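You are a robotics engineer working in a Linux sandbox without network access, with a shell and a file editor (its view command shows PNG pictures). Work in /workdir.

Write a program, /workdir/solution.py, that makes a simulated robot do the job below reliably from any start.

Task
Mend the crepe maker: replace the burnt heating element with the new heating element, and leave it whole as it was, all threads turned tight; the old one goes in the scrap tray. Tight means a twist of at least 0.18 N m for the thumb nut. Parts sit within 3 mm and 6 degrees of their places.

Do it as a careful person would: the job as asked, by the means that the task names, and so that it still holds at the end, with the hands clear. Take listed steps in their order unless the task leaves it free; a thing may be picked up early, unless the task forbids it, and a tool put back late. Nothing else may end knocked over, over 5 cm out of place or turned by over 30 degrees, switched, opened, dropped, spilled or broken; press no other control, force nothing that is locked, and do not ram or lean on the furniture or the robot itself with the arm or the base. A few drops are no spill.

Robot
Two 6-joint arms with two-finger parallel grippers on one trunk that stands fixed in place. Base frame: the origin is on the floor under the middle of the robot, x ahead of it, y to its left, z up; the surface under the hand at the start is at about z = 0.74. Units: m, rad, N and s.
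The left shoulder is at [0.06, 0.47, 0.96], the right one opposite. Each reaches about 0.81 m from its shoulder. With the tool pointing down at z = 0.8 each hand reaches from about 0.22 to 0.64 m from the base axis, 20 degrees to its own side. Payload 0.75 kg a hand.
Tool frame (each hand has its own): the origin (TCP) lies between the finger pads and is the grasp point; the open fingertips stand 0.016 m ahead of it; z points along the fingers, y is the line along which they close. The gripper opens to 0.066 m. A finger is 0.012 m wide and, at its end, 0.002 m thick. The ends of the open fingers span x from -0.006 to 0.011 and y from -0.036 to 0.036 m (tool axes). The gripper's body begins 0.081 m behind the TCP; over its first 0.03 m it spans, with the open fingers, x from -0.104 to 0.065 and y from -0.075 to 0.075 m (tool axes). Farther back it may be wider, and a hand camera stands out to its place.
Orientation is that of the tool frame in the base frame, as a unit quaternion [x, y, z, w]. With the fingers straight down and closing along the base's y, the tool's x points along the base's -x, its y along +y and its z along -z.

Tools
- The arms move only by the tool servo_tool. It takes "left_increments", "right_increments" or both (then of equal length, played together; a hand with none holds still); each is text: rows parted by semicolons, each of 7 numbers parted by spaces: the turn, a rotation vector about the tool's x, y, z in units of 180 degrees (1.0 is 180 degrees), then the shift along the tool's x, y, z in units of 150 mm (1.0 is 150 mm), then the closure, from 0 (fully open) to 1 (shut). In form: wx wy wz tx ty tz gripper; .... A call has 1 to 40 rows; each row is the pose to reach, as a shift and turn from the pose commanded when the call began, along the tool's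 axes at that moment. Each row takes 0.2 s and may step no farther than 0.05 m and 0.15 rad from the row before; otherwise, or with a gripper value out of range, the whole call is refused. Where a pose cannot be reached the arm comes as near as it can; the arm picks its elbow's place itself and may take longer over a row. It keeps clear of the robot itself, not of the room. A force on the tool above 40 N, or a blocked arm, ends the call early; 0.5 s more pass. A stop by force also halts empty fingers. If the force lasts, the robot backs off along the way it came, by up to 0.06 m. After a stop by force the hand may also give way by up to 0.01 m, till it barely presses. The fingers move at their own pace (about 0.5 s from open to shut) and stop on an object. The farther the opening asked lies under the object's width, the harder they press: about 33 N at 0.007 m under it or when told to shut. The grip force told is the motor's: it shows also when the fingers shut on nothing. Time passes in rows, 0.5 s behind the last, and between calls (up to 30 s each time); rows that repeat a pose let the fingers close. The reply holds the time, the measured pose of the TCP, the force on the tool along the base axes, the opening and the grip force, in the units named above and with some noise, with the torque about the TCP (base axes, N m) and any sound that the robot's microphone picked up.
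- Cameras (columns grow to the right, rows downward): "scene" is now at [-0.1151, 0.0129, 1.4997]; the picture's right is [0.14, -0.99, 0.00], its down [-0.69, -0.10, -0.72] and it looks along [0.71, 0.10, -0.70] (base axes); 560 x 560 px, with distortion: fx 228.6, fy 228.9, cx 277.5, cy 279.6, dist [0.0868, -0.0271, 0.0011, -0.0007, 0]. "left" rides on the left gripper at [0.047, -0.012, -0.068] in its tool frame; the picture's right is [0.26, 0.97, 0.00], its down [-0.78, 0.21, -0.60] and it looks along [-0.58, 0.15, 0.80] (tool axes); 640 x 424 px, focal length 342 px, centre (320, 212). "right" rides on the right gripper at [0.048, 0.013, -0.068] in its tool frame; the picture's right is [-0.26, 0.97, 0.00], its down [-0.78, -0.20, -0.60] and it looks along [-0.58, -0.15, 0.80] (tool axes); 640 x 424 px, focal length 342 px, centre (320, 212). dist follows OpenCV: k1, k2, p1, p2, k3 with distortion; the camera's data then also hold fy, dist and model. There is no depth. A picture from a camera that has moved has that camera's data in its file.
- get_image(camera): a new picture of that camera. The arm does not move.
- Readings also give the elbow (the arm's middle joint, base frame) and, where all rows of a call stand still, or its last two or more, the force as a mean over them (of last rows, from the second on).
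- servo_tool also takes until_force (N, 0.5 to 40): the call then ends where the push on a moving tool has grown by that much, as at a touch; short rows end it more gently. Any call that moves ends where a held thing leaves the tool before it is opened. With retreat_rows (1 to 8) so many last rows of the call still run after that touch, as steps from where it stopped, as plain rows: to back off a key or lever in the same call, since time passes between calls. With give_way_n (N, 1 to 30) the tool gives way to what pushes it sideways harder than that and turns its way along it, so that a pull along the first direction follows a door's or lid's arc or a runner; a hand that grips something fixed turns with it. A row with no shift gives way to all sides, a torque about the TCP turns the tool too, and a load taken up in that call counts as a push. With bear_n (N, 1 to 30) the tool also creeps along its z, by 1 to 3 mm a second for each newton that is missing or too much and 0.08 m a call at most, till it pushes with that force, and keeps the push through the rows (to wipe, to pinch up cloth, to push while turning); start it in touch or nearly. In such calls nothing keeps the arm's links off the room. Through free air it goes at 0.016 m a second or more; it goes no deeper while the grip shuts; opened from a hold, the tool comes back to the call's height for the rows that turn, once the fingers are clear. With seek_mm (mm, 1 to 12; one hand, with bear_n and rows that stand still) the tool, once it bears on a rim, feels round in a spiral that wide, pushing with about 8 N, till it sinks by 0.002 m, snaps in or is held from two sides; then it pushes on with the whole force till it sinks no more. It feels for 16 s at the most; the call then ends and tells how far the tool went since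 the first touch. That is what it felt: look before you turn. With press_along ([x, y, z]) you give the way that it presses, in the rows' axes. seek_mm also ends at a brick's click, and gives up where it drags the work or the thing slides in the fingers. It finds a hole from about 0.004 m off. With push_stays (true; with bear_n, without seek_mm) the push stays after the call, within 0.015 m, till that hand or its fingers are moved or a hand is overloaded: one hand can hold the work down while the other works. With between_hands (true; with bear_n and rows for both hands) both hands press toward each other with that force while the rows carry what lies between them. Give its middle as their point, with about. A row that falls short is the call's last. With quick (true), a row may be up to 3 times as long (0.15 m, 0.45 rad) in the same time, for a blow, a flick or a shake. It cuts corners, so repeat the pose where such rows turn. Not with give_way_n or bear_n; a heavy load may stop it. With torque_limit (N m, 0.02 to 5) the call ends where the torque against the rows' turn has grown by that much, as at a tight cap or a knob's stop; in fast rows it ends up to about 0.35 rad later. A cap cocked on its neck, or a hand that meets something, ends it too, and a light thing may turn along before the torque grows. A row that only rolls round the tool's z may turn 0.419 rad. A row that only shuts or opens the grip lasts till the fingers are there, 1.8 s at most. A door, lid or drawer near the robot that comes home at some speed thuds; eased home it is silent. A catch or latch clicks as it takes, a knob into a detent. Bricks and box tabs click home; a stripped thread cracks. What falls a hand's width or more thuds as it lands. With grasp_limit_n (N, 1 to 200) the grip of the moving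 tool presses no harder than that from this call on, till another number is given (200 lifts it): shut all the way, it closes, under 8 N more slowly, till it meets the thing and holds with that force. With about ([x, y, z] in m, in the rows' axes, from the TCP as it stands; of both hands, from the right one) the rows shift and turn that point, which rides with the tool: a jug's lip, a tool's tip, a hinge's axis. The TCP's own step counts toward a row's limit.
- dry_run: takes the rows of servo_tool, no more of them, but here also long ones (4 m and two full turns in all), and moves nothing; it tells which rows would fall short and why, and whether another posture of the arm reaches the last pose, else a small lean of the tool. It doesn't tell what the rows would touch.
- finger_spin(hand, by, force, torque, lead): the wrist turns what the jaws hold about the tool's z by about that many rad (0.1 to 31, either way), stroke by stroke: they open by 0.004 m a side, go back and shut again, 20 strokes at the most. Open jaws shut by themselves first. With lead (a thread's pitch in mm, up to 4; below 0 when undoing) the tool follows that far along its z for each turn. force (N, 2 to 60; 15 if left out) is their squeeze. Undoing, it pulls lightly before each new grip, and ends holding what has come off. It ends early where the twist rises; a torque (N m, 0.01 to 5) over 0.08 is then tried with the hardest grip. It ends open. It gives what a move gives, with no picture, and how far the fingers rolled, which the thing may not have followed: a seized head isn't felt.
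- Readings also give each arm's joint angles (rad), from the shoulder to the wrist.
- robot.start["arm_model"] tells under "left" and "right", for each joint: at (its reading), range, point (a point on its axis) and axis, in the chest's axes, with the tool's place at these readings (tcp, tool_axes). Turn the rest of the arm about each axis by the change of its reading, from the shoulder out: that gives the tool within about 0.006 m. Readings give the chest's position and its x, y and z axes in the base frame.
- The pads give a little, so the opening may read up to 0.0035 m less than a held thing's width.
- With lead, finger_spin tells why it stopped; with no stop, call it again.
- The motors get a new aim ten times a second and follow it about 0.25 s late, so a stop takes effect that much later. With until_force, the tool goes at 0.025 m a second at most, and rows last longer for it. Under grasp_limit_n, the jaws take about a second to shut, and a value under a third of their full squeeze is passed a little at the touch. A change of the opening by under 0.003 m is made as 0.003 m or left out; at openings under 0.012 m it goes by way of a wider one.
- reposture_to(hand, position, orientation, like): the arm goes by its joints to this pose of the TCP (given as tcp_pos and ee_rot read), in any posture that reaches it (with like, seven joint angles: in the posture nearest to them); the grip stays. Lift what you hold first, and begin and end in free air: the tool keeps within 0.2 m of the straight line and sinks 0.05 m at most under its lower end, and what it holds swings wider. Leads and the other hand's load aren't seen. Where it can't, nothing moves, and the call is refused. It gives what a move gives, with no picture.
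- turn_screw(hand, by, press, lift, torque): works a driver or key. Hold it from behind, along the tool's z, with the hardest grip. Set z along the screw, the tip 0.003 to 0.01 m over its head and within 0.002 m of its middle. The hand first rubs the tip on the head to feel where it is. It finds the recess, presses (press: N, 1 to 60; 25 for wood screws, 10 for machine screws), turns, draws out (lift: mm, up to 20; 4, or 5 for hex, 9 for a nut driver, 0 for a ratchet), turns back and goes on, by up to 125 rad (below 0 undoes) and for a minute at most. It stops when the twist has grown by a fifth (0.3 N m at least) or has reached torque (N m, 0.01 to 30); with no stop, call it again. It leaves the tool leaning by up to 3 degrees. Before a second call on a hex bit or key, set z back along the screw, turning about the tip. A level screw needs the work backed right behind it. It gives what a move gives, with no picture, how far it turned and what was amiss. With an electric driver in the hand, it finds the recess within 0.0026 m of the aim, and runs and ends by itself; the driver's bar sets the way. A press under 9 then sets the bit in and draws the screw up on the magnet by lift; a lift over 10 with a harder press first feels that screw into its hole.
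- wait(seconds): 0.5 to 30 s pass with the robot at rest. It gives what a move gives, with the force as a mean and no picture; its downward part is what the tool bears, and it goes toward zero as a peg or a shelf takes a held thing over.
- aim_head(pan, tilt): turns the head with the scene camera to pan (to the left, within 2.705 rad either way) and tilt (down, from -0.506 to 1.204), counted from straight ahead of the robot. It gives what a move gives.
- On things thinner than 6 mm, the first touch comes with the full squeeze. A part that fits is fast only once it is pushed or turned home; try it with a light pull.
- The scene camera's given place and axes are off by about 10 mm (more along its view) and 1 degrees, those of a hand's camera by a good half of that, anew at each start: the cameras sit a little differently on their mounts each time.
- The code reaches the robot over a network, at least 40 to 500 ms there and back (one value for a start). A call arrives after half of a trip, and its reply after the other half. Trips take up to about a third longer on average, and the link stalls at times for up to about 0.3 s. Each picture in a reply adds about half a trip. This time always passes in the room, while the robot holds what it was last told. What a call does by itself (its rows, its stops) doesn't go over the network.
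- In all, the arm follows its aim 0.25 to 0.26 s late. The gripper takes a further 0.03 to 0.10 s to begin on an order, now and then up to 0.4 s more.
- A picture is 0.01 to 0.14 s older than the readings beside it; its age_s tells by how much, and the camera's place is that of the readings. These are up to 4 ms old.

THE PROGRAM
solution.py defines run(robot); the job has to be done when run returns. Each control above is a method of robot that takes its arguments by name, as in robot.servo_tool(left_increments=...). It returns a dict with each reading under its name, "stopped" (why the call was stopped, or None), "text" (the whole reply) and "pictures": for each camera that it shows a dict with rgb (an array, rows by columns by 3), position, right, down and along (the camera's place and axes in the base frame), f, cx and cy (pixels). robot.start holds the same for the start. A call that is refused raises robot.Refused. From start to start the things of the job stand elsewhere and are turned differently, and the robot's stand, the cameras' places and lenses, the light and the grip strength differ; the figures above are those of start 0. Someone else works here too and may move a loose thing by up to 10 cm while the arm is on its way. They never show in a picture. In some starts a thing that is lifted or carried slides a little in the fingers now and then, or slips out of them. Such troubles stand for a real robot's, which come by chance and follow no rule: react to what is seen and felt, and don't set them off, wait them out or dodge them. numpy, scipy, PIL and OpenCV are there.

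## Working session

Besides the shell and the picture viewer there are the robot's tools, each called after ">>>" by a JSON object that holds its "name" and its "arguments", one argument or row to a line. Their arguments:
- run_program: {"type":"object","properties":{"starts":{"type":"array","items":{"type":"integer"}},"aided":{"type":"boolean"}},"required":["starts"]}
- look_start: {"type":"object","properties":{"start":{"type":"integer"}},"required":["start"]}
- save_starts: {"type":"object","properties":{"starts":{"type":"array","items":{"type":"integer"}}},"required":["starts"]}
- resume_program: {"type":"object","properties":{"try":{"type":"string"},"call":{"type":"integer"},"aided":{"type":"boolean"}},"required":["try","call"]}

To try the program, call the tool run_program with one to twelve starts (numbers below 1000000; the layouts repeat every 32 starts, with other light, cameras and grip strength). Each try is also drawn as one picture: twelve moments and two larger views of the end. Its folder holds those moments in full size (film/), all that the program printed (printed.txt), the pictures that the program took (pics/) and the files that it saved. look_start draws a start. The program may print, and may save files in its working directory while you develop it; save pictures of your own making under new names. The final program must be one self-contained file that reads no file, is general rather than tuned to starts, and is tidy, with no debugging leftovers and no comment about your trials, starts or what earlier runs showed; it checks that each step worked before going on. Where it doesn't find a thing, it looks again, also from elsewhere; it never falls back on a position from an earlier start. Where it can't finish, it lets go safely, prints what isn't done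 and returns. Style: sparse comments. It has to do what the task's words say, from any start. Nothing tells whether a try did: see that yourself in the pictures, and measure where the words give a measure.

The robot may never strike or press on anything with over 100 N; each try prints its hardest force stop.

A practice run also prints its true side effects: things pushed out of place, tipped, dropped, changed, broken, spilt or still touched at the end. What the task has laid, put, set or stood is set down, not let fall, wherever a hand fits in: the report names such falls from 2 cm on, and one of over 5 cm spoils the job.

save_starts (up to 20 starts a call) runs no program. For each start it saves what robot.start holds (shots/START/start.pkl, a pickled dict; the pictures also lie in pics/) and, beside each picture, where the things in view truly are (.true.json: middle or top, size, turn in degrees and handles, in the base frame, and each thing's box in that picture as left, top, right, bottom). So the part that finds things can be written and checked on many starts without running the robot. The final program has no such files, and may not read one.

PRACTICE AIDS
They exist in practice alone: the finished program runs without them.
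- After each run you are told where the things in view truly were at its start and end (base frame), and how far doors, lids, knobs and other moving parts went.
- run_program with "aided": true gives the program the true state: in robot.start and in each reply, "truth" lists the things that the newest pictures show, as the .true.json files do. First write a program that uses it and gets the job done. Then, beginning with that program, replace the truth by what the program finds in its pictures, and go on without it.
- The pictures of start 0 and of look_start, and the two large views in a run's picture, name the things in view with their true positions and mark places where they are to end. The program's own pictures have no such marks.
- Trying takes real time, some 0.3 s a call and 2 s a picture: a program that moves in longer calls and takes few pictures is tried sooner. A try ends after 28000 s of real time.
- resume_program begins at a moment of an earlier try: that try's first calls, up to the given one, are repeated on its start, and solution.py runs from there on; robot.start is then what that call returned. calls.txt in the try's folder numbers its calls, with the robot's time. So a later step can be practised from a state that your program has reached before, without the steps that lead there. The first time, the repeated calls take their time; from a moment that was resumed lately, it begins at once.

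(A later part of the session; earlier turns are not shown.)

```bash
cd /workdir/dev; cat src/45_table.py src/50_planner.py src/55_looking.py
```

```text
# ---------------------------------------------------------------- the table, from the scene camera

CELL = 0.005
GRID = np.stack(np.meshgrid(np.arange(0.1, 1.1, CELL), np.arange(-1.1, 1.1, CELL), [TABLE], indexing='ij'), -1)[:, :, 0]


def cells(P):
    index = np.round((P[..., :2] - GRID[0, 0, :2]) / CELL).astype(int)
    return np.clip(index[..., 0], 0, GRID.shape[0] - 1), np.clip(index[..., 1], 0, GRID.shape[1] - 1)


def distances(mask):
    return np.minimum(cv2.distanceTransform((~mask).astype(np.uint8), cv2.DIST_L2, 5), 1000) * CELL


def opened(mask, width):
    kernel = cv2.getStructuringElement(cv2.MORPH_ELLIPSE, (int(width / CELL) | 1,) * 2)
    return cv2.morphologyEx(mask.astype(np.uint8), cv2.MORPH_OPEN, kernel) > 0


def stretch(flags, index):
    """The first and last index of the unbroken run of true flags round an index."""
    gaps = np.flatnonzero(~flags)
    return gaps[gaps < index].max(initial=-1) + 1, gaps[gaps > index].min(initial=len(flags)) - 1


class Table:
    """A top view of the table: its edges, the red tray, grey rings, and how far each place is from other things."""

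    def __init__(self, pic, known, M):
        uv = pic.pixel(GRID)
        r, g, b = cv2.split(np.log(cv2.GaussianBlur(pic.sample(uv, pic.rgb).astype(np.float32), (0, 0), 0.7) + 3))
        hidden = np.zeros(g.shape, np.uint8)
        for points in known:
            shadow = np.array(cells(pic.on_level(pic.pixel(points), TABLE))[::-1]).T
            cv2.fillConvexPoly(hidden, cv2.convexHull(shadow), 1)
        hidden = distances(hidden > 0) < 0.025
        beside = ~hidden & (np.abs(GRID[..., :2] - M[:2, 3]) < (0.08, 0.5)).all(-1)
        self.light, self.grey, red = (c - np.median(c[beside]) for c in (g, b - r, r - g))
        wood = (np.abs(self.grey) < 0.25) & (np.abs(red) < 0.15) & (self.light > -0.8) & pic.usable(uv)
        red = opened(red > 0.45, 0.03)
        hidden |= distances(red) < 0.035
        other = opened(~(wood | hidden), 0.06)
        i, j = cells(M[:3, 3])
        front = stretch(other[:, j - 80:j + 80].mean(1) < 0.4, i - 20)[0]
        right, left = stretch(other[front + 6:front + 46].mean(0) < 0.6, j)
        self.low, self.high = GRID[front + 1, right + 1, :2], GRID[-1, left - 1, :2]
        top = distances(~self.over(GRID)) > 0.03
        self.room = distances(opened(other & top, 0.05))
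        self.bare = top & ~hidden
        self.tray = self.find_tray(red & top)

    def over(self, P, overhang=0.0):
        return ((P[..., :2] > self.low - overhang) & (P[..., :2] < self.high + overhang)).all(-1)

    def find_tray(self, red):
        blobs = [b for b in cv2.findContours(red.astype(np.uint8), cv2.RETR_EXTERNAL, cv2.CHAIN_APPROX_NONE)[0]
                 if 0.025 < cv2.contourArea(b) * CELL ** 2 < 0.08]
        if not blobs:
            return None
        (j, i), _, angle = cv2.minAreaRect(max(blobs, key=cv2.contourArea))
        return flat(*GRID[round(i) - 2, round(j)], wrap(-4 * angle * DEG) / 4)

    def rings(self):
        """Likely poses of an element: a thin grey ring on bare wood, with a light block on it."""
        r = np.hypot(*np.mgrid[-20:21, -20:21]) * CELL / MM
        ring, around = np.abs(r - 72) < 5, (np.abs(r - 72) > 12) & (r < 96)
        grey = np.clip(self.grey, -0.1, 0.3)
        score = cv2.filter2D(grey, -1, ring / ring.sum() - 1.5 * around / around.sum()) * self.bare
        peaks = np.argwhere((score == cv2.dilate(score, np.ones((21, 21)))) & (score > 0.05))
        block, poses = cv2.GaussianBlur(grey * (self.light > -0.15), (0, 0), 2.5), []
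        for i, j in sorted(peaks, key=lambda k: -score[tuple(k)])[:3]:
            options = np.array([flat(*GRID[i, j], yaw) for yaw in np.arange(0, 360, 5) * DEG])
            poses.append(options[block[cells(options[:, :3] @ (0, -0.075, 0, 1) + 0.008 * X)].argmax()])
        return poses


# ---------------------------------------------------------------- the parts, and where they can be held and laid

PAD = np.array([0.0026, 0, 0.016])
CLEAR = TABLE + 0.19
HAND_BOXES = np.array([[(-104, -75, -160), (70, 75, -81)], [(-35, -60, -81), (75, 60, -45)]]) * MM
HAND_CORNERS = np.array([(x, y, hi[2]) for lo, hi in HAND_BOXES for x in (lo[0], hi[0]) for y in (lo[1], hi[1])])
HAND_RIM = np.array([(x, y, -0.09) for x in (-0.104, -0.02, 0.07) for y in (-0.075, 0, 0.075)])
MAKER_FOOT = patch(147, -117, 117)
MAKER_SHADE = np.vstack([MAKER_FOOT, patch(177, -28, 28)])


def tips(p, yaw=0.0, pitch=0.0):
    return down(p, yaw, pitch) @ tf(-PAD)


def raised(T):
    return up(max(0.0, CLEAR - T[2, 3])) @ T


def opening_for(width, spare=1.0):
    return width + min(0.008 + 0.01 * min(spare, 1), 0.8 * width)


def finger_points(opening):
    P = np.vstack([finger_corners(min(opening, OPEN), back) for back in range(0, 61, 15)]) * MM
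    return np.vstack([P, P * (1, -1, 1)])


def bearing(arm, point):
    return np.arctan2(*(point - shoulder(arm.side))[1::-1])


class Part:
    """A part: the room it needs on the table, its seat in the maker, the spot where it is held and its size there (mm)."""

    def __init__(self, name, shape, foot, seat=(0, 0, 0), spot=(0, 0, 0), size=(0, 0, 0), alike=1, pitches=(), weight=0.0):
        self.name, self.shape, self.foot, self.weight, self.middle = name, shape, foot, weight, MIDDLES[shape]
        self.seat, self.spot, self.size = tf(np.array(seat) * MM), np.array(spot) * MM, np.array(size) * MM
        self.width, self.heart = self.size[1], np.maximum(self.spot, (-1, -1, 0.005))
        self.turns = [rz(2 * np.pi * k / alike) for k in range(alike)]
        yaws = (0, np.pi) if alike == 1 else (0,)
        self.upright = [tips(self.spot, yaw) for yaw in yaws]
        self.grips = self.upright + [tips(self.heart, yaw, pitch) for pitch in pitches for yaw in yaws]
        self.pose, self.park = None, None
        self.fitted, self.astray = True, False

    @property
    def centre(self):
        return apply(self.pose, self.middle)

    def span(self, grip):
        """Its width between the fingers."""
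        return self.size[np.abs(grip[:3, 1]).argmax()]

    def rest(self, pose):
        """The attitude in which it comes to rest from a pose."""
        return max(RESTS[self.shape], key=lambda A: A[2, :3] @ pose[2, :3])

    def tumbled(self, pose):
        return self.rest(pose)[2, 2] < 0.9

    def variants(self, pose):
        """A pose; for a round part, those that are the same to it and have the y axis level."""
        if self.shape is not NUT:
            return [pose]
        yaws = np.arange(12) * np.pi / 6 if abs(pose[2, 2]) > 0.94 else [np.arctan2(pose[1, 2], pose[0, 2])]
        return [flat(*apply(pose, self.middle), yaw) @ ry(tilt_of(pose)) @ tf(-self.middle) for yaw in yaws]

    def grounded(self, attitude, core=None):
        """The pose, relative to a place on the table, in which the part (or its core) touches it in this attitude."""
        T = tf(w=rotvec(attitude)) @ tf(-self.middle)
        return up(-(core or self.shape).cloud(T)[:, 2].min()) @ T


class Planner:
    def __init__(self, robot):
        self.rig = Rig(robot)
        self.arms = self.left, self.right = self.rig.left, self.rig.right
        self.plate = Part('plate', PLATE, np.vstack([hoops(20, 50, 80, 109), patch(177, -35, 35)]), (0, 0, 72.5),
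                          (167, 0, 29.5), (19.5, 55.4, 20.4), weight=5.2)
        self.nuts = [Part(name + ' thumb nut', NUT, hoops(14, 32), (x, 0, z), (0, 0, 10), (27, 27, 18), 12, (0.3, 0.6, -0.3))
                     for name, x, z in (('left', -130, 109), ('right', 130, 109), ('inner', 0, 84.4))]
        self.bar = Part('clamp bar', BAR, np.vstack([patch(80, -10, 10), patch(15, -28, 28)]), (0, 0, 74.4), (0, 0, 3),
                        (160, 20, 10), pitches=(0.3, -0.3, 0.6))
        self.old, self.new = (Part(name + ' element', ELEMENT, np.vstack([hoops(74), patch(20, -105, -47)]), (0, 0, 66),
                                   (0, -75, 11), (39.8, 25.7, 24), pitches=(0.2, 0.35, 0.5, 0.6, 0.7, -0.3, -0.6))
                              for name in ('burnt', 'new'))
        self.tray = Part('scrap tray', TRAY, patch(110, -108, 108), alike=4)
        self.new.fitted = self.tray.fitted = False
        self.parts = [self.plate, self.new, self.old, self.bar, *self.nuts, self.tray]
        self.table, self.home, self.makers = None, None, {}

    def seat(self, part):
        return self.rig.anchor @ part.seat

    def maker(self, parts=None):
        """The shape of the housing with these parts, or with those that are fitted now."""
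        parts = tuple(p for p in self.parts if p.fitted) if parts is None else tuple(parts)
        if parts not in self.makers:
            self.makers[parts] = Shape().join(HOUSING)
            for part in parts:
                self.makers[parts].join(part.shape, part.seat[:3, 3])
        return self.makers[parts]

    def lying(self, *besides):
        return [p for p in self.parts if not p.fitted and p.pose is not None and p not in besides
                and all(arm.load is not p for arm in self.arms)]

    def things(self, *besides):
        """The shapes and poses of the maker and of the parts that lie about."""
        return [(self.maker(), self.rig.anchor)] + [(p.shape, p.pose) for p in self.lying(self.tray, *besides)]

    def footprints(self, *besides):
        return [apply(self.rig.anchor, MAKER_SHADE)] + [apply(p.pose, p.foot) for p in self.lying(*besides)]

    def can(self, arm, T, spare=1.0, things=(), opening=OPEN):
        """Whether a hand can come down to T, clear of the table, of what stands on it and of these things."""
        if not arm.reaches(T, raised(T), raised(T @ up(-0.035)), (T + raised(T)) / 2, spare=spare):
            return False
        fingers = finger_points(opening)
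        if apply(T, np.vstack([fingers, HAND_CORNERS]))[:, 2].min() < TABLE + 0.5 * MM:
            return False
        if self.table.room[cells(apply(T, HAND_RIM))].min() < 0.012 * spare:
            return False
        for shape, P in things:
            if np.any(shape.distance(apply(inv(P) @ T, fingers)) < spare * (0.005 - 0.15 * fingers[:, 2])):
                return False
            Q = shape.cloud(inv(T) @ P)
            if any(((Q > lo - 0.012 * spare) & (Q < hi + 0.012 * spare)).all(1).any() for lo, hi in HAND_BOXES):
                return False
        return True

    def holdable(self, arm, part, P, grip, spare=1.0, M=None):
        """Of the poses that are all the same as P for this part, the one that suits the wrist best, or None."""
        cover = [] if part in (self.bar, self.nuts[2]) else [self.plate, *self.nuts[:2]]
        things = self.things(part) if M is None else [(self.maker(cover), M)]
        poses = sorted((P @ turn for turn in part.turns), key=lambda Q: abs(np.nan_to_num(arm.solve(Q @ grip)[5])))
        return next((Q for Q in poses if self.can(arm, Q @ grip, spare, things, opening_for(part.span(grip), spare))), None)

    def grips_at(self, arm, part, P, grips=None, spare=1.0, M=None):
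        return [G for G in (part.grips if grips is None else grips) if self.holdable(arm, part, P, G, spare, M) is not None]

    def handle_grip(self, arm, *places, M=None, spare=1.0):
        """How a hand can hold its handle of the plate at all of these places, or None."""
        things = [(HOUSING, self.rig.anchor if M is None else M)]
        for pitch in (0.2, 0.35, 0.5, 0.62, 0.72):
            grip = tips(self.plate.spot * (-arm.side, 1, 1), np.pi * (arm.side < 0), pitch)
            if all(self.can(arm, P @ grip, spare, things) for P in places):
                return grip
        return None

    def room_beside(self, taken):
        mask = np.zeros(GRID.shape[:2], bool)
        mask[cells(np.vstack(taken))] = True
        return np.minimum(distances(mask), self.table.room)

    def free_places(self, foot, near, yaws, taken, gap, overhang=0.0, reach=0.4):
        """Level poses at which a footprint is clear of the points taken, the nearest and the first yaws first."""
        room, middles = self.room_beside(taken), GRID[::3, ::3].reshape(-1, 3)
        middles = middles[(norm(middles[:, :2] - near) < reach) & self.table.over(middles)]
        found = []
        for k, yaw in enumerate(yaws):
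            P = middles[:, None] + apply(rz(yaw), foot)
            free = middles[self.table.over(P, overhang).all(1) & (room[cells(P)].min(1) > gap)]
            found += [(cost + 0.004 * k, *p, yaw) for cost, p in zip(norm(free[:, :2] - near), free)]
        return (flat(*row[1:]) for row in sorted(found))

    def plate_park(self, M, spare=1.0):
        """Where both hands can set the plate down, to the right of the maker at M."""
        seat = M @ self.plate.seat
        if any(self.handle_grip(arm, seat, M=M, spare=spare) is None for arm in self.arms):
            return None
        taken = [apply(M, MAKER_FOOT)] + [apply(p.pose, p.foot) for p in self.lying(self.plate, self.new)]
        places = self.free_places(self.plate.foot, (self.table.low[0] + 0.12, M[1, 3] - 0.44),
                                  np.array([-90, -82, -98, -74, -106]) * DEG, taken, 0.014, 0.012, 0.25)
        return next((P for P in places if all(self.handle_grip(arm, seat, P, M=M, spare=spare) is not None
                                              for arm in self.arms)), None)

    def parks(self, M, spare, stray=None):
        """Places for a stray part and for all that still have to be laid aside while the maker stands at M, or None."""
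        found, beside = {}, apply(M, (-0.2, 0, 0))[:2]
        if self.plate.fitted and self.old.fitted:
            found[self.plate] = self.plate_park(M, spare)
            if found[self.plate] is None:
                return None
        wanted = [p for p in (self.new, self.old, self.bar, *self.nuts)
                  if p.park is None or p is stray or (p.fitted and self.old.fitted)]
        for part in wanted:
            others = {**{p: p.pose for p in self.lying(*wanted)}, **found}
            taken = [apply(M, MAKER_SHADE)] + [apply(P, p.foot) for p, P in others.items()]
            yaws = np.array([-90, 90, 0, 180, -45, 135, 45, -135][:8 // len(part.turns) or 1]) * DEG
            places = self.free_places(part.foot, beside, yaws, taken, 0.01 + 0.006 * spare, -0.03 * spare * (part.shape is NUT))
            found[part] = next((P for P in places if self.grips_at(self.left, part, P, part.grips[:1], spare, M)), None)
            if found[part] is None:
                return None
        return found

    def plan_parks(self, stray=None):
        parks = next(filter(None, (self.parks(self.rig.anchor, spare, stray) for spare in (1.0, 0.7, 0.4))), {})
        for part, place in parks.items():
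            part.park = place
        log('parks', {p.name: mmdeg(P)[[0, 1, 5]].tolist() for p, P in parks.items()})
        if self.plate.park is None:
            raise Trouble('there is no room to lay the parts aside')

    def workable(self, M, spare):
        nuts = [tips((M @ nut.seat)[:3, 3], yaw_of(M)) for nut in self.nuts]
        return all(self.can(self.left, T, spare) for T in nuts) and self.parks(M, spare) is not None

    def bench(self):
        """A pose of the maker, before the left arm, that leaves leeway for the work."""
        front, left = self.table.low[0], self.table.high[1]
        near = (front + 0.14 - 0.2 * max(0, front - 0.25), np.clip(left - 0.46, 0.19, 0.235))
        yaws = np.array([-97, -90, -104]) * DEG
        places = list(self.free_places(MAKER_FOOT, near, yaws, self.footprints()[1:], 0.01, 0.018, 0.1))
        for spare in (1.3, 0.9, 0.5):
            for M in places[:4] + places[4:100:8]:
                if self.workable(M, spare):
                    return M
        return None


# ---------------------------------------------------------------- looking

HEAD_POSES = [(0.0, 0.8), (0.3, 0.9), (-0.3, 0.9)]


class Looking(Planner):
    maker_missed = False

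    def rest(self, *arms):
        """Takes hands out of the way and out of the scene camera's view."""
        poses = {arm: down((0.2, 0.7 * arm.side, 0.99), 0.5 * arm.side) for arm in arms}
        routes = {arm: arm.route(T, CLEAR) for arm, T in poses.items() if norm((T - arm.pose)[:3, 3]) > 0.05}
        if routes:
            self.rig.move(routes, free=True)

    def alone(self, arm):
        self.rest(*(other for other in self.arms if other is not arm))

    def face(self, arm, target, distance, turn=0.0, low=False):
        """Points the camera of an empty hand at a target, if the arm can: from above, or from low down and aslant."""
        pitches = (0.2, 0, 0.4) * low + (-0.15, 0, 0.2, 0.4, 0.6, 0.8)
        views = [arm.view(target, distance, bearing(arm, target) + t, p) for t in (turn, turn / 2, 0) for p in pitches]
        for T in [T for T in views if low and self.can(arm, T, 1.5, self.things())] + [raised(T) for T in views]:
            if self.can(arm, T, 0.7):
                self.alone(arm)
                arm.grip = 0.0
                arm.swing(T, CLEAR)
                return True
        return False

    def see_load(self, arm, pic):
        for spread, reach in ((HELD, 18), (4 * HELD, 60)):
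            fit = find(pic, arm.load.shape, arm.load_pose, spread, reach=reach)
            log('load %.2f %d' % (fit.share, fit.count), reach, mmdeg(inv(arm.carried) @ fit.T), 'tilt %.1f' % (tilt_of(pic.pose @ fit.T) / DEG))
            if fit.share > (0.56 if arm.load is self.plate else 0.65):
                arm.carried = fit.T
                return True
        return False

    def see(self, arm, need=False, moved=False):
        """Looks with a hand's camera, and notes where its load is and, if it shows, the maker."""
        pic, M = arm.look(), self.rig.anchor
        load_seen = not arm.load or self.see_load(arm, pic)
        hiding = [(arm.load.shape, arm.load_pose)] if arm.load else []
        tries = [(ROUGH, 84)] if moved or arm.views < 2 else [(TRACKED, 12), (ROUGH, 60)][:1 + need]
        for spread, reach in tries:
            fit = find(pic, self.maker(), M, spread, hiding, reach)
            pic.maker_seen = fit.share > 0.66 and fit.count > (120 if reach > 20 else 70)
            if pic.maker_seen:
                if moved:
                    self.rig.set_anchor(M)
                arm.learn(pic, fit, 0.3 * MM if reach != 60 else 10 * MM)
                break
        log('maker %.2f %d' % (fit.share, fit.count), reach, mmdeg(inv(M) @ self.rig.anchor), mmdeg(inv(self.rig.anchor) @ pic.pose @ fit.T))
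        if need and not (pic.maker_seen and load_seen):
            self.maker_missed = load_seen
            raise Trouble('the %s is not where it was expected' % ('maker' if load_seen else arm.load.name))
        return pic

    def match(self, pic, part, guess, spread, reach=18, hiding=()):
        """Fits a part near a guess: level if that will do, else at any tilt."""
        fit = Fit(guess, None)
        if tilt_of(guess) < 0.3:
            fit = find(pic, part.shape, levelled(guess, part.middle), spread, hiding, reach)
        if fit.share < 0.85 and not part.fitted and part is not self.tray:
            tilted = find(pic, part.shape, guess, LOOSE, hiding, reach)
            fit = tilted if tilted.count > 1.12 * fit.count else fit
        return fit

    def is_twin(self, part, P):
        """Whether a part of the same shape is known to be at P."""
        poses = [self.seat(p) if p.fitted else p.pose for p in self.parts if p is not part and p.shape is part.shape]
        return any(Q is not None and norm(apply(P - Q, part.middle)) < 0.016 for Q in poses)

    def spot(self, arm, pic, part, spread=LYING, reach=18, guess=None):
        """Finds a part near where it is thought to be."""
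        guess = part.pose if guess is None else guess
        fit = self.match(pic, part, guess, spread, reach)
        P = pic.pose @ fit.T
        log('spot', part.name, '%.2f %d' % (fit.share, fit.count), mmdeg(inv(guess) @ P))
        if fit.share < (0.68 if tilt_of(guess) < 0.3 else 0.6) or fit.count < 30 or self.is_twin(part, P):
            return False
        points = part.shape.cloud()
        nearest = points[norm(apply(P, points) - arm.pose[:3, 3]).argmin()]
        part.pose, part.astray = levelled(P, nearest) if part.fitted or tilt_of(P) < 3 * DEG else P, False
        return True

    def lose(self, part, where):
        part.fitted, part.astray = False, True
        raise Trouble('the %s is not %s' % (part.name, where))

    # the scene camera

    def scene(self, attempt=0):
        self.rest(*self.arms)
        if attempt:
            pan, tilt = HEAD_POSES[attempt - 1]
            self.rig.call('aim_head', pan=pan, tilt=tilt)
        return self.rig.picture('scene')

    def find_maker(self):
        """Finds the maker with the scene camera, and then from near by. It has its socket toward the robot."""
        poses = [tf((0.55, 0, TABLE)) @ A for A in attitudes(range(-175, 0, 7), [0])]
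        for attempt in range(len(HEAD_POSES) + 1):
            pic, shape = self.scene(attempt), self.maker()
            guesses = scan(pic, shape, poses, (0.25, 0.6), 5)
            fit = max((find(pic, shape, T, FAR) for T in guesses), key=lambda f: f.share * f.count)
            log('scene maker %.2f %d' % (fit.share, fit.count), mmdeg(pic.pose @ fit.T))
            if fit.share < 0.55:
                continue
            self.rig.set_anchor(pic.pose @ fit.T)
            self.table = self.read_table(pic)
            seen = [self.face(self.left, apply(self.rig.anchor, (x, 0, 0.1)), distance, turn)
                    and self.see(self.left, moved=x == 0).maker_seen
                    for x, distance, turn in ((0, 0.33, 0), (0.02, 0.26, -0.9), (-0.1, 0.2, 1.0))]
            if sum(seen) >= 2:
                self.table, self.maker_missed = self.read_table(pic), False
                return
        raise Trouble('the maker cannot be found')

    def read_table(self, pic):
        """Sets the scene camera's aim right by the maker, and maps the table."""
        M, shape, middle = self.rig.anchor, self.maker(), (0, 0, 0.07)
        fit = find(pic, shape, M, FAR)
        log('table: maker %.2f %d' % (fit.share, fit.count), mmdeg(inv(M) @ pic.pose @ fit.T))
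        if fit.share > 0.55:
            pic.pose = pic.pose @ tf(w=np.cross(unit(apply(fit.T, middle)), unit(apply(inv(pic.pose) @ M, middle))))
        return Table(pic, [shape.cloud(M)] + [PLATE.cloud(p.pose) for p in self.lying() if p is self.plate], M)

    def suggested(self, part):
        """Where the last scene picture shows something like the part."""
        twins = [p.pose for p in self.lying(part) if p.shape is part.shape]
        poses = self.table.rings() if part.shape is ELEMENT else [self.table.tray] if part is self.tray else []
        return [P for P in poses if P is not None and all(norm((P - Q)[:2, 3]) > 0.05 for Q in twins)]

    def survey(self, *parts):
        for attempt in range(len(HEAD_POSES) + 1):
            if attempt or not parts:
                self.table = self.read_table(self.scene(max(0, attempt - 1)))
            if all(self.suggested(part) for part in parts):
                for part in parts:
                    part.pose, part.astray = self.suggested(part)[0], True
                log('table', self.table.low, self.table.high, [mmdeg(part.pose) for part in parts])
                return
        raise Trouble('the %s cannot be found' % ' or the '.join(part.name for part in parts))

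    # finding a part that has gone astray

    def recognise(self, pic, part, near, size, least=0.35):
        """The pose of a part that rests, in any attitude and on anything, within size of a point; or None.
        least is the share of it that has to be in view."""
        shape, core, things = part.shape, CORES.get(part.shape, part.shape), self.things(part)
        for other, P in things:
            pic.blank(other, P)
        heights = [0] if part is self.tray else np.arange(0, 0.125, 0.03 if core is shape else 0.015)
        poses = [tf((*near[:2], TABLE + h)) @ part.grounded(A, core) for h in heights for A in ATTITUDES[shape]]
        poses = [P for P in poses if apply(P, part.middle)[2] < TABLE + 0.16]
        guesses = scan(pic, core, poses, size, 5 if shape is NUT else 9, 12, 0.0 if core is shape else 0.35)
        fits = [self.match(pic, part, P if core is shape else spin(pic, shape, core, P), LYING * (1, 1, 4, 2, 2, 2), 18, things)
                for P in guesses]
        for fit in sorted(fits, key=lambda f: -f.merit):
            P = pic.pose @ fit.T
            gaps = [shape.cloud(P)[:, 2].min() - TABLE] + [other.distance(shape.cloud(inv(T) @ P)).min() for other, T in things]
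            shown = in_view(pic, shape, P, things)
            log('seek', part.name, '%.2f %d shown %.2f gap %.1f' % (fit.share, fit.count, shown, min(gaps) * 1e3), np.round(apply(P, part.middle) * 1e3), 'tilt %.0f' % (tilt_of(P) / DEG))
            if (fit.share > (0.62 if part in (self.plate, self.tray) else 0.68) and fit.count > 25 and shown > least
                    and -0.02 < min(gaps) < 0.014 and not self.is_twin(part, P)):
                return P
        return None

    def guesses(self, part):
        """Where it was, where the scene camera suggests, and round about."""
        middle = np.r_[part.centre[:2], TABLE]
        yield middle
        if part.shape is ELEMENT or part is self.tray:
            self.survey()
            yield from (P[:3, 3] for P in self.suggested(part))
        for radius, count in ((0.09, 4), (0.2, 7), (0.34, 10)):
            for angle in (np.arange(count) + 0.5) * 2 * np.pi / count:
                yield middle + radius * rz(angle)[:3, 0]

    def search(self, part):
        """Looks for a part with the hand cameras, and makes sure of it from another side."""
        far, near = {NUT: (0.28, 0.16), BAR: (0.28, 0.25), ELEMENT: (0.32, 0.3)}.get(part.shape, (0.34, 0.31))
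        mark = part.heart if part.shape is ELEMENT else part.middle
        for point in self.guesses(part):
            arms = sorted(self.arms, key=lambda arm: norm(point - shoulder(arm.side)))
            aim = np.minimum(point, (self.table.low[0] + 0.36, 1, 1))
            arm = self.table.over(point, 0.03) and next((arm for arm in arms if self.face(arm, aim, far)), None)
            P = self.recognise(self.see(arm), part, point, 0.13) if arm else None
            for turn in () if P is None else (0.9, -0.9, 0.2):
                centre = apply(P, part.middle)
                if part is self.tray:
                    Q = P
                elif self.face(arm, centre, near, turn, low=part.shape is NUT):
                    Q = self.recognise(self.see(arm), part, centre, 0.035, 0.35 if part is self.plate else 0.6)
                else:
                    break
                if Q is not None and norm(apply(Q - P, mark)) < 0.03:
                    flipped = part is self.bar and Q[2, 2] > 0.7 and Q[:3, 0] @ part.pose[:3, 0] < 0
                    Q = levelled(Q, part.middle) if tilt_of(Q) < 3 * DEG else Q
                    part.pose, part.astray = Q @ rz(np.pi * flipped), False
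                    log('found', part.name, mmdeg(part.pose))
                    return
                P = P if Q is None else Q
        raise Trouble('the %s cannot be found' % part.name)
```

```bash
cd /workdir/dev; cat src/60_handling.py src/65_nuts.py
```

```text
# ---------------------------------------------------------------- taking and putting

LEANS = (0.4, 0.55, 0.72, 0.1)
ALONG_BAR = (0, 0.03, -0.03, 0.065, -0.065)


class Handling(Looking):
    hemmed_in = None

    def attach(self, arm, part, pose):
        arm.load, arm.carried, arm.span = part, inv(arm.camera(arm.q)) @ pose, arm.opening
        part.fitted = False

    def take(self, arm, part, grip, spare=1.0):
        """Grips a part, in its seat or where it lies, at the tool pose grip in the part's frame."""
        self.alone(arm)
        arm.grip = closure(opening_for(max(part.span(grip), 0.018), spare))
        arm.swing(part.pose @ grip @ up(-0.042), CLEAR)
        for last in (False, False, True):
            pic = self.see(arm, need=part.fitted)
            if part.fitted:
                part.pose = self.seat(part)
            if not self.spot(arm, pic, part, *((TRACKED, 18) if part.fitted else (LYING, 40))):
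                self.lose(part, 'where it was')
            miss = twist(inv(part.pose @ grip) @ arm.pose)
            if last or (norm(miss[:2]) < 0.006 and norm(miss[3:]) < 0.12):
                break
            arm.line(part.pose @ grip @ up(-0.038))
        part.astray = not part.fitted
        arm.approach(part.pose @ grip)
        arm.fingers(0)
        if not arm.holds(part.span(grip)):
            raise Trouble('the fingers missed the %s' % part.name)
        self.attach(arm, part, part.pose)

    def lift(self, arm, height=0.03):
        arm.line(up(height) @ arm.pose, step=0.012)
        self.see(arm)

    def take_up(self, arm, part, grip, spare):
        """Takes and lifts a part that lies loose; one that sits badly in the fingers is set back."""
        self.take(arm, part, grip, spare)
        self.lift(arm)
        x, y, z = apply(inv(arm.pose) @ arm.load_pose @ grip, PAD) - PAD
        if abs(x) > 0.013 or z > 0.002 + 0.28 * part.size[2]:
            self.let_go(arm)
            raise Trouble('the %s sat badly in the fingers' % part.name)

    def carry(self, arm, P):
        """Swings the load to the pose P, high enough to pass over the maker."""
        hang = arm.pose[2, 3] - arm.load.shape.cloud(arm.load_pose)[:, 2].min()
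        arm.swing(arm.placing(P), max(CLEAR, TABLE + 0.14 + hang))

    def release(self, arm):
        part = arm.load
        part.pose, part.astray, arm.load = arm.load_pose, True, None
        arm.fingers(opening_for(arm.opening))
        arm.line(arm.pose @ up(-0.035))

    def put(self, arm, place):
        part = arm.load
        self.carry(arm, up(0.016) @ place)
        if arm.read('force')[2] > 14:
            raise Trouble('the %s has come down on something' % part.name)
        self.see(arm)
        arm.line(arm.placing(up(0.0005) @ place), step=0.006, free=False)
        self.release(arm)
        if tilt_of(place) < 0.01:
            self.spot(arm, arm.look(), part, guess=place)

    def lay(self, arm, places):
        """Puts what a hand holds down at the first of the places that it reaches."""
        grip = inv(arm.load_pose) @ arm.pose
        for spare, place in ((s, P) for s in (0.8, 0.2) for P in places):
            over = self.holdable(arm, arm.load, up(0.005) @ place, grip, spare)
            if over is not None:
                return self.put(arm, up(-0.005) @ over)
        raise Trouble('there is no place within reach for the %s' % arm.load.name)

    def let_go(self, *arms):
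        """Lowers what the hands hold till it is borne, wherever that is, and opens them."""
        for _ in range(30):
            before = [arm.pose for arm in arms]
            if min(apply(T, PAD)[2] for T in before) < TABLE + 0.008:
                break
            self.rig.play({arm: arm.path([up(-0.008) @ arm.pose]) for arm in arms})
            if any((T - arm.pose)[2, 3] < 0.003 or arm.read('force')[2] > 10 for arm, T in zip(arms, before)):
                break
        self.rig.ease(*arms)
        for arm in arms:
            self.release(arm)

    def pick(self, arm, part, grips, spare):
        """Takes a part from where it lies with the first of the grips that the arm can use."""
        for grip in grips:
            pose = self.holdable(arm, part, part.pose, grip, spare)
            if pose is not None:
                part.pose = pose
                self.take_up(arm, part, grip, 2 * spare)
                return True
        return False

    def transfer(self, part, places):
        """Brings a part to one of the places or, where no grip serves at both ends, a stage nearer."""
        for spare in (1.0, 0.3):
            grips = {arm: [G for G in part.grips if any(self.grips_at(arm, part, P, [G], spare) for P in places)]
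                     for arm in self.arms}
            for arm in self.arms:
                if self.pick(arm, part, grips[arm], spare):
                    return self.lay(arm, places)
            for giver, taker in ((a, b) for a in self.arms for b in self.arms if grips[b]):
                if self.hand_over(part, giver, taker, grips[taker], spare):
                    return
        self.resettle(part, self.pinches(part))

    def hand_over(self, part, giver, taker, wanted, spare):
        """Lays a part where the taker can use one of the grips that it wants."""
        usable = self.grips_at(giver, part, part.pose, None, spare)
        near = part.pose[:2, 3] if giver is taker else (self.table.low[0] + 0.13, -0.06)
        yaws = np.array([-90, -120, 180, -150, -60, 150, -30, 90, 120, 0][:10 // len(part.turns) or 1]) * DEG
        gap, overhang = (0.02, 0.0) if spare > 0.5 else (0.01, 0.052 * (part.shape is ELEMENT))
        for P in self.free_places(part.foot, near, yaws, self.footprints(part), gap, overhang, 0.25) if usable else ():
            grips = self.grips_at(giver, part, P, usable, spare + 0.2)
            if grips and self.grips_at(taker, part, P, wanted, spare + 0.4):
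                self.pick(giver, part, grips, spare)
                self.lay(giver, [P])
                return True
        return False

    def stow(self, part):
        """Sees to it that a part lies at its park."""
        for _ in range(6):
            self.ready(part)
            misses = [norm(apply(part.pose @ turn - part.park, part.foot)).max() for turn in part.turns]
            if min(misses) < 0.025 and self.grips_at(self.left, part, part.pose, part.upright, 0.1):
                return
            self.plan_parks(part)
            self.transfer(part, [part.park])
        raise Trouble('the %s cannot be laid aside' % part.name)

    # parts that have fallen

    def ready(self, part):
        """Finds a part that has gone astray, and sets it upright if it has tumbled."""
        for _ in range(6):
            if part.astray:
                self.search(part)
            if not part.tumbled(part.pose):
                return
            self.resettle(part, self.turnings(part, part.pose), self.pinches(part))
        raise Trouble('the %s cannot be set upright' % part.name)

    def turnings(self, part, pose):
        """Ways to turn a tumbled part a stage toward upright: its pose, the grip, and the attitude to let it go in."""
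        if part is self.bar:
            return [(pose, tf(part.middle) @ rx(-np.pi / 2) @ tips((x, 0, 0), yaw, pitch), rx(0.84))
                    for x in ALONG_BAR for pitch in (0, 0.3, -0.3, 0.6) for yaw in (0, np.pi)]
        tilt = tilt_of(pose)
        excess = tilt - np.pi / 2 * (tilt > 2)
        leans = [(a, b) for a in LEANS for b in LEANS if -0.1 < excess - a - b < 0.33]
        return [(P, tf(part.middle) @ ry(-tilt) @ T @ up(0.003 * (tilt < 2)), ry(tilt - before - after))
                for before, after in sorted(leans, key=lambda ab: abs(excess - sum(ab))) for P in part.variants(pose)
                for T in (tips((0, 0, 0), 0, -before), tips((0, 0, 0), np.pi, before))]

    def pinches(self, part):
        """Ways to get a part out of a tight place, from any side, and to set it down the same way up."""
        frames = [(P, flat(*apply(P, part.heart + shift * X), np.arctan2(-x, y)) @ rx(np.arcsin(z)))
                  for shift in (ALONG_BAR if part is self.bar else [0]) for P in part.variants(part.pose)
                  for x, y, z in P[:3, :3].T[part.size < 0.05] if abs(z) < 0.75]
        if part.shape is NUT and len(frames) < 6:
            frames += [(frames[0][0], flat(*part.centre, yaw)) for yaw in np.arange(12) * np.pi / 12]
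        return [(P, inv(P) @ frame @ rx(roll) @ tips((0, 0, 0), yaw, pitch) @ up(0.0025), part.rest(P))
                for roll in (0, 0.3, -0.3) for pitch in (0, 0.35, -0.35, 0.7, -0.7, 1.0)
                for P, frame in frames for yaw in (0, np.pi)]

    def handy(self, part, pose, spare):
        """Whether a part that lies at this pose can be taken on from there."""
        if not part.tumbled(pose):
            return any(self.grips_at(arm, part, pose, None, spare) for arm in self.arms)
        return any(self.can(arm, P @ grip, spare, self.things(part), opening_for(part.span(grip)))
                   for P, grip, _ in self.turnings(part, pose)[:24] for arm in self.arms)

    def resettle(self, part, *choices):
        """Takes a part in the first of the ways that will do, and sets it down in the open, toward its park."""
        things, yaws = self.things(part), np.arange(12) * np.pi / 6
        leeways = (0.7, 0.02, -0.02), (0.25, 0.02, -0.02), (0.1, 0.008, 0.02 * (part.shape is not NUT))
        for ways, (spare, gap, overhang) in ((ways, leeway) for ways in choices for leeway in leeways):
            places = list(self.free_places(part.foot, part.park[:2, 3], yaws, self.footprints(part), gap, overhang, 0.9))
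            places = [places[int(k)] for k in np.geomspace(1, len(places), 300) - 1] if places else []
            for arm, (pose, grip, attitude) in ((arm, way) for arm in self.arms for way in ways):
                if not self.can(arm, pose @ grip, spare, things, opening_for(max(part.span(grip), 0.018), spare)):
                    continue
                opening, held, rest = opening_for(part.span(grip)), part.grounded(attitude), part.grounded(part.rest(attitude))
                held = up(MM + np.clip(-apply(held @ grip, finger_points(opening))[:, 2].min(), 0, 0.007)) @ held
                for P in places:
                    if self.can(arm, P @ held @ grip, spare + 0.2, things, opening) and self.handy(part, P @ rest, spare + 0.3):
                        part.pose = pose
                        self.take_up(arm, part, grip, spare)
                        return self.put(arm, P @ held)
        self.hemmed_in, part.astray = part, True
        raise Trouble('the %s is out of reach' % part.name)


# ---------------------------------------------------------------- fitting parts over pins

class Fitting(Handling):
    """holes names, for each arm at work, the point of the load that has to pass over a pin."""

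    def borne(self, holes):
        """The pose of a load that is held by one hand or by two."""
        if len(holes) == 1:
            return next(iter(holes)).load_pose
        a, b = (apply(arm.load_pose, holes[arm]) for arm in self.arms)
        x = unit(b - a)
        P = flat(*(a + b) / 2, np.arctan2(x[1], x[0])) @ ry(-np.arcsin(x[2]))
        return P @ tf(-sum(holes.values()) / 2)

    def bring(self, holes, *places, step=0.006, free=True):
        P, way = self.borne(holes), []
        for A, B in zip((P,) + places, places):
            move = twist(inv(A) @ B)
            n = int(max(norm(move[:3]) / step, norm(move[3:]) / 0.05)) + 1
            way += [blend(A, B, k / n) @ inv(P) for k in range(1, n + 1)]
        self.rig.move({arm: arm.checked([arm.solve(D @ arm.pose) for D in way]) for arm in holes}, free)

    def offset(self, arm, hole):
        """How far a hole of the load is from its place, along the maker's axes."""
        return apply(inv(self.seat(arm.load)) @ arm.load_pose, hole) - hole

    def shoulder_step(self, arm, hole, height):
        """The step of the shoulder alone that lowers a hole to a height over its place."""
        depth = max(0.0, self.offset(arm, hole)[2] - height)
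        return np.eye(6)[1] * arm.joint_steps(apply(arm.load_pose, hole), -depth * Z)[1]

    def sink(self, holes, height):
        self.rig.move({arm: arm.nudged(self.shoulder_step(arm, hole, height)) for arm, hole in holes.items()})
        for arm in holes:
            self.see(arm)
        log('sunk', [np.round((self.offset(arm, hole)) * 1e3, 1) for arm, hole in holes.items()], [arm.read('force') for arm in holes])
        return max(self.offset(arm, hole)[2] for arm, hole in holes.items())

    def aim_at(self, holes, mouth, oriented):
        """Hovers just over the pins' tips, and turns the wrists till the shoulders need only sink."""
        for _ in range(5):
            for arm in holes:
                self.see(arm, need=True)
            misses = {arm: mouth * Z - self.offset(arm, hole) for arm, hole in holes.items()}
            along, steps = np.mean([miss[0] for miss in misses.values()]), {}
            for arm, hole in holes.items():
                shift = self.rig.anchor[:3, :3] @ (along, *misses[arm][1:])
                turn = wrap(yaw_of(self.rig.anchor) - yaw_of(arm.load_pose)) if oriented else None
                step = arm.joint_steps(apply(arm.load_pose, hole), shift, turn)
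                step[1] *= 1 + 2 * MM / shift[2] if shift[2] < -3.2 * MM else 0
                steps[arm] = step * (np.abs(step) > [1, 0, 1, 2.2e-3, 2.2e-3, 5e-3])
            log('aim', [np.round(m * 1e3, 1) for m in misses.values()], [np.round(s * 1e3, 1) for s in steps.values()])
            if not np.any(list(steps.values())):
                return
            self.rig.move({arm: arm.nudged(step) for arm, step in steps.items()})

    def feel_round(self, holes, radius, oriented):
        """Circles with the wrists while the load bears on the pins."""
        t = np.arange(1, 19) / 18
        path = np.vstack([np.c_[np.cos(16 * t), np.sin(16 * t), 0 * t, np.sin(11 * t) / 0.09] * (radius * t)[:, None], np.zeros(4)])
        aims = {}
        for arm, hole in holes.items():
            start, point = arm.joints_of(arm.aim), apply(arm.load_pose, hole)
            steps = [arm.joint_steps(point, p[:3], p[3] if oriented else None) * (0, 0, 0, 1, 1, 1) for p in path]
            aims[arm] = [forward(arm.side, start + step) for step in steps]
        self.rig.move(aims)

    def slip_on(self, holes, mouth, oriented=False, deep=False):
        """Lowers the load till its holes have passed the tips of their pins, at the height mouth over its seat."""
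        part = next(iter(holes)).load

        def passes(depth):
            return (self.sink(holes, mouth - depth) < mouth - 0.002
                    and (not deep or self.sink(holes, mouth - 0.011) < mouth - 0.006))

        for attempt in range(4):
            seat = self.seat(part)
            if part.shape is NUT:
                seat = flat(*seat[:3, 3], yaw_of(self.borne(holes)))
            self.bring(holes, up(mouth + 0.008) @ seat, free=attempt == 0)
            self.aim_at(holes, mouth, oriented)
            if passes(0.005):
                return
            self.feel_round(holes, (3 + attempt) * MM, oriented)
            if passes(0.0035):
                return
        raise Trouble('the %s does not go on' % part.name)

    def offer(self, part, seat, mouth):
        """Carries a part with the left hand to over its pins."""
        arm = self.left
        self.ready(part)
        grips = [G for G in part.upright if self.can(arm, seat @ G, 0.5)]
        if not self.pick(arm, part, grips, 0.3):
            self.stow(part)
            if not self.pick(arm, part, grips, 0.1):
                raise Trouble('the %s is out of reach' % part.name)
        self.carry(arm, up(mouth + 0.02) @ seat)
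        self.see(arm, need=True)
        if tilt_of(inv(arm.load_pose) @ arm.pose) < np.pi - 0.12:
            raise Trouble('the %s is askew in the fingers' % part.name)

    def leave_seated(self, arm):
        part = arm.load
        self.rig.ease(arm)
        self.release(arm)
        part.fitted, part.astray = True, False
        self.check_seated(arm, part)

    def check_seated(self, arm, part):
        pic = self.see(arm)
        fit = find(pic, part.shape, self.seat(part), TRACKED * (1, 1, 1, 3, 3, 3), [(HOUSING, self.rig.anchor)])
        P = inv(self.seat(part)) @ pic.pose @ fit.T
        spot = part.spot * (-arm.side, 1, 1)
        say('seated', part.name, '%.2f' % fit.share, mmdeg(P), np.round((apply(P, spot) - spot) * 1e3, 1))
        if fit.share < 0.55 or np.any(np.abs(apply(P, spot) - spot) > (0.004, 0.004, 0.0028)) or tilt_of(P) > 4 * DEG:
            part.pose = pic.pose @ fit.T
            self.lose(part, 'down in its seat')

    def look_up(self, part):
        """Finds a part that has gone astray, which may have dropped into its seat."""
        if part.astray:
            self.search(part)
            x, y, z = apply(inv(self.seat(part)) @ part.pose, part.middle) - part.middle
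            part.fitted = np.hypot(x, y) < 0.005 and abs(z) < (0.017 if part.shape is NUT else 0.003) and tilt_of(part.pose) < 0.15


# ---------------------------------------------------------------- the thumb nuts

ROLL_END = 2.85
PERCH, STUD_TIP = 6 * MM, 14 * MM
ASTRIDE = 0.04
ORIGIN = np.zeros(3)


def rolled(A, angle, shift=0.0):
    n = int(abs(angle) / 0.415) + 1
    return [up(shift * k / n) @ A @ rz(angle * k / n) for k in range(1, n + 1)]


class Nuts(Fitting):
    def over(self, nut, roll, lift=0.0):
        """The left hand upright round a nut, its last joint at roll."""
        T = tips(apply(nut.pose, nut.spot) + lift * Z)
        return T @ tf(PAD) @ rz(self.left.solve(T)[5] - roll) @ tf(-PAD)

    def straddle(self, nut, roll):
        arm = self.left
        self.alone(arm)
        nut.pose = self.seat(nut)
        arm.grip = closure(ASTRIDE)
        arm.swing(self.over(nut, roll, 0.026), CLEAR)
        pic = self.see(arm)
        if not self.spot(arm, pic, nut, TRACKED * (2, 2, 2, 1, 1, 1), 40, self.seat(nut)):
            self.lose(nut, 'on its stud')
        arm.line(self.over(nut, roll), step=0.012)

    def centre(self, nut, roll):
        """Brings the open fingers round a nut, and tells how far it stands over its seat."""
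        arm = self.left
        if abs(arm.q[5] - roll) > 0.5 or arm.opening < ASTRIDE - 0.005:
            arm.fingers(ASTRIDE)
            self.straddle(nut, roll)
        if not self.spot(arm, arm.look(), nut, TRACKED * (1.5, 1.5, 1.5, 1, 1, 1)):
            self.lose(nut, 'on its stud')
        for _ in range(3):
            if np.all(np.abs(apply(inv(arm.pose) @ nut.pose, nut.spot) - PAD) < [0.002, 0.003, 0.002]):
                break
            arm.line(self.over(nut, roll))
        log('risen %.1f' % ((nut.pose - self.seat(nut))[2, 3] * 1e3))
        return (nut.pose - self.seat(nut))[2, 3]

    def on_axis(self, nut):
        """The command that puts the hand's axis on the nut's."""
        return tf((nut.pose - self.left.pose)[:3, 3] * (1, 1, 0)) @ self.left.read_pose()

    def stroke(self, nut, angle, back=True):
        """Shuts the fingers and turns; then opens them and turns back."""
        A = self.on_axis(nut)
        steps = [0.0, A] + rolled(A, angle, 0.001 if angle < 0 else -0.002)
        nut.pose = up(-angle / (2 * np.pi) * 0.9 * MM) @ nut.pose
        return self.rig.play({self.left: steps + ([ASTRIDE] + rolled(steps[-1], -angle) if back else [])})

    def turn_back(self, angle):
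        self.rig.play({self.left: [ASTRIDE] + rolled(self.left.aim, angle)})

    def unscrew(self, nut):
        arm = self.left
        self.straddle(nut, -ROLL_END)
        for count in range(16):
            risen = self.centre(nut, -ROLL_END)
            nearly = count >= 6 or (risen > 5.5 * MM and count > 0)
            if not self.stroke(nut, -2 * ROLL_END, back=not nearly) or not nearly:
                continue
            if arm.holds(nut.width):
                arm.line(up(0.007) @ arm.pose, free=False)
                say('lift', count, arm.read('force'))
                if arm.read('force')[2] > -9:
                    self.attach(arm, nut, tf(apply(arm.pose, PAD) - nut.spot))
                    return self.lift(arm)
                self.rig.ease(arm)
            self.turn_back(2 * ROLL_END)
        raise Trouble('the %s does not come off' % nut.name)

    def perch(self, nut):
        """Sets a nut on its stud, the camera looking across the maker."""
        arm, inward = self.left, -np.sign(nut.seat[0, 3])
        self.offer(nut, self.seat(nut) @ rz(np.pi / 2 - 0.8 * inward if inward else 0.8), STUD_TIP)
        self.slip_on({arm: ORIGIN}, STUD_TIP)
        self.sink({arm: ORIGIN}, PERCH - MM)
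        nut.pose, nut.fitted, nut.astray, arm.load = tf(arm.load_pose[:3, 3]), True, False, None
        self.rig.ease(arm)
        self.turn_back(arm.q[5] - ROLL_END)

    def wind(self, nut):
        """A slow stroke; where it meets resistance, twists on as hard as the grip allows and tells the torque."""
        arm, A = self.left, self.on_axis(nut)
        self.rig.play({arm: [0.0, A]})
        turns = [up(-0.001) @ A @ rz(2 * ROLL_END * k / 30) for k in range(1, 31)]
        if self.rig.play({arm: turns}, torque_limit=0.12):
            self.turn_back(-2 * ROLL_END)
            return 0.0
        torque = 0.0
        while torque < 0.45 and arm.holds(nut.width) and len(turns) > 26 and arm.q[5] > -ROLL_END:
            self.rig.play({arm: [arm.aim @ rz(0.05)]})
            torque, turns = max(torque, arm.read('wrist_torque')[2]), turns[1:]
        self.turn_back(arm.q[5] - ROLL_END)
        return torque

    def tighten(self, nut):
        torque = 0.0
        for count in range(16):
            risen = self.centre(nut, ROLL_END)
            friction = min(abs(self.left.read('wrist_torque')[2]), 0.14) if count else 0.14
            if torque > friction + 0.22 and risen < 1.2 * MM:
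                say('tight', nut.name, count, torque, friction, '%.1f' % (risen * 1e3))
                return self.left.line(up(0.035) @ self.left.pose)
            if risen > 1.5 * MM and count < 7:
                self.stroke(nut, 2 * ROLL_END)
            else:
                torque = self.wind(nut)
        raise Trouble('the %s does not get tight' % nut.name)
```

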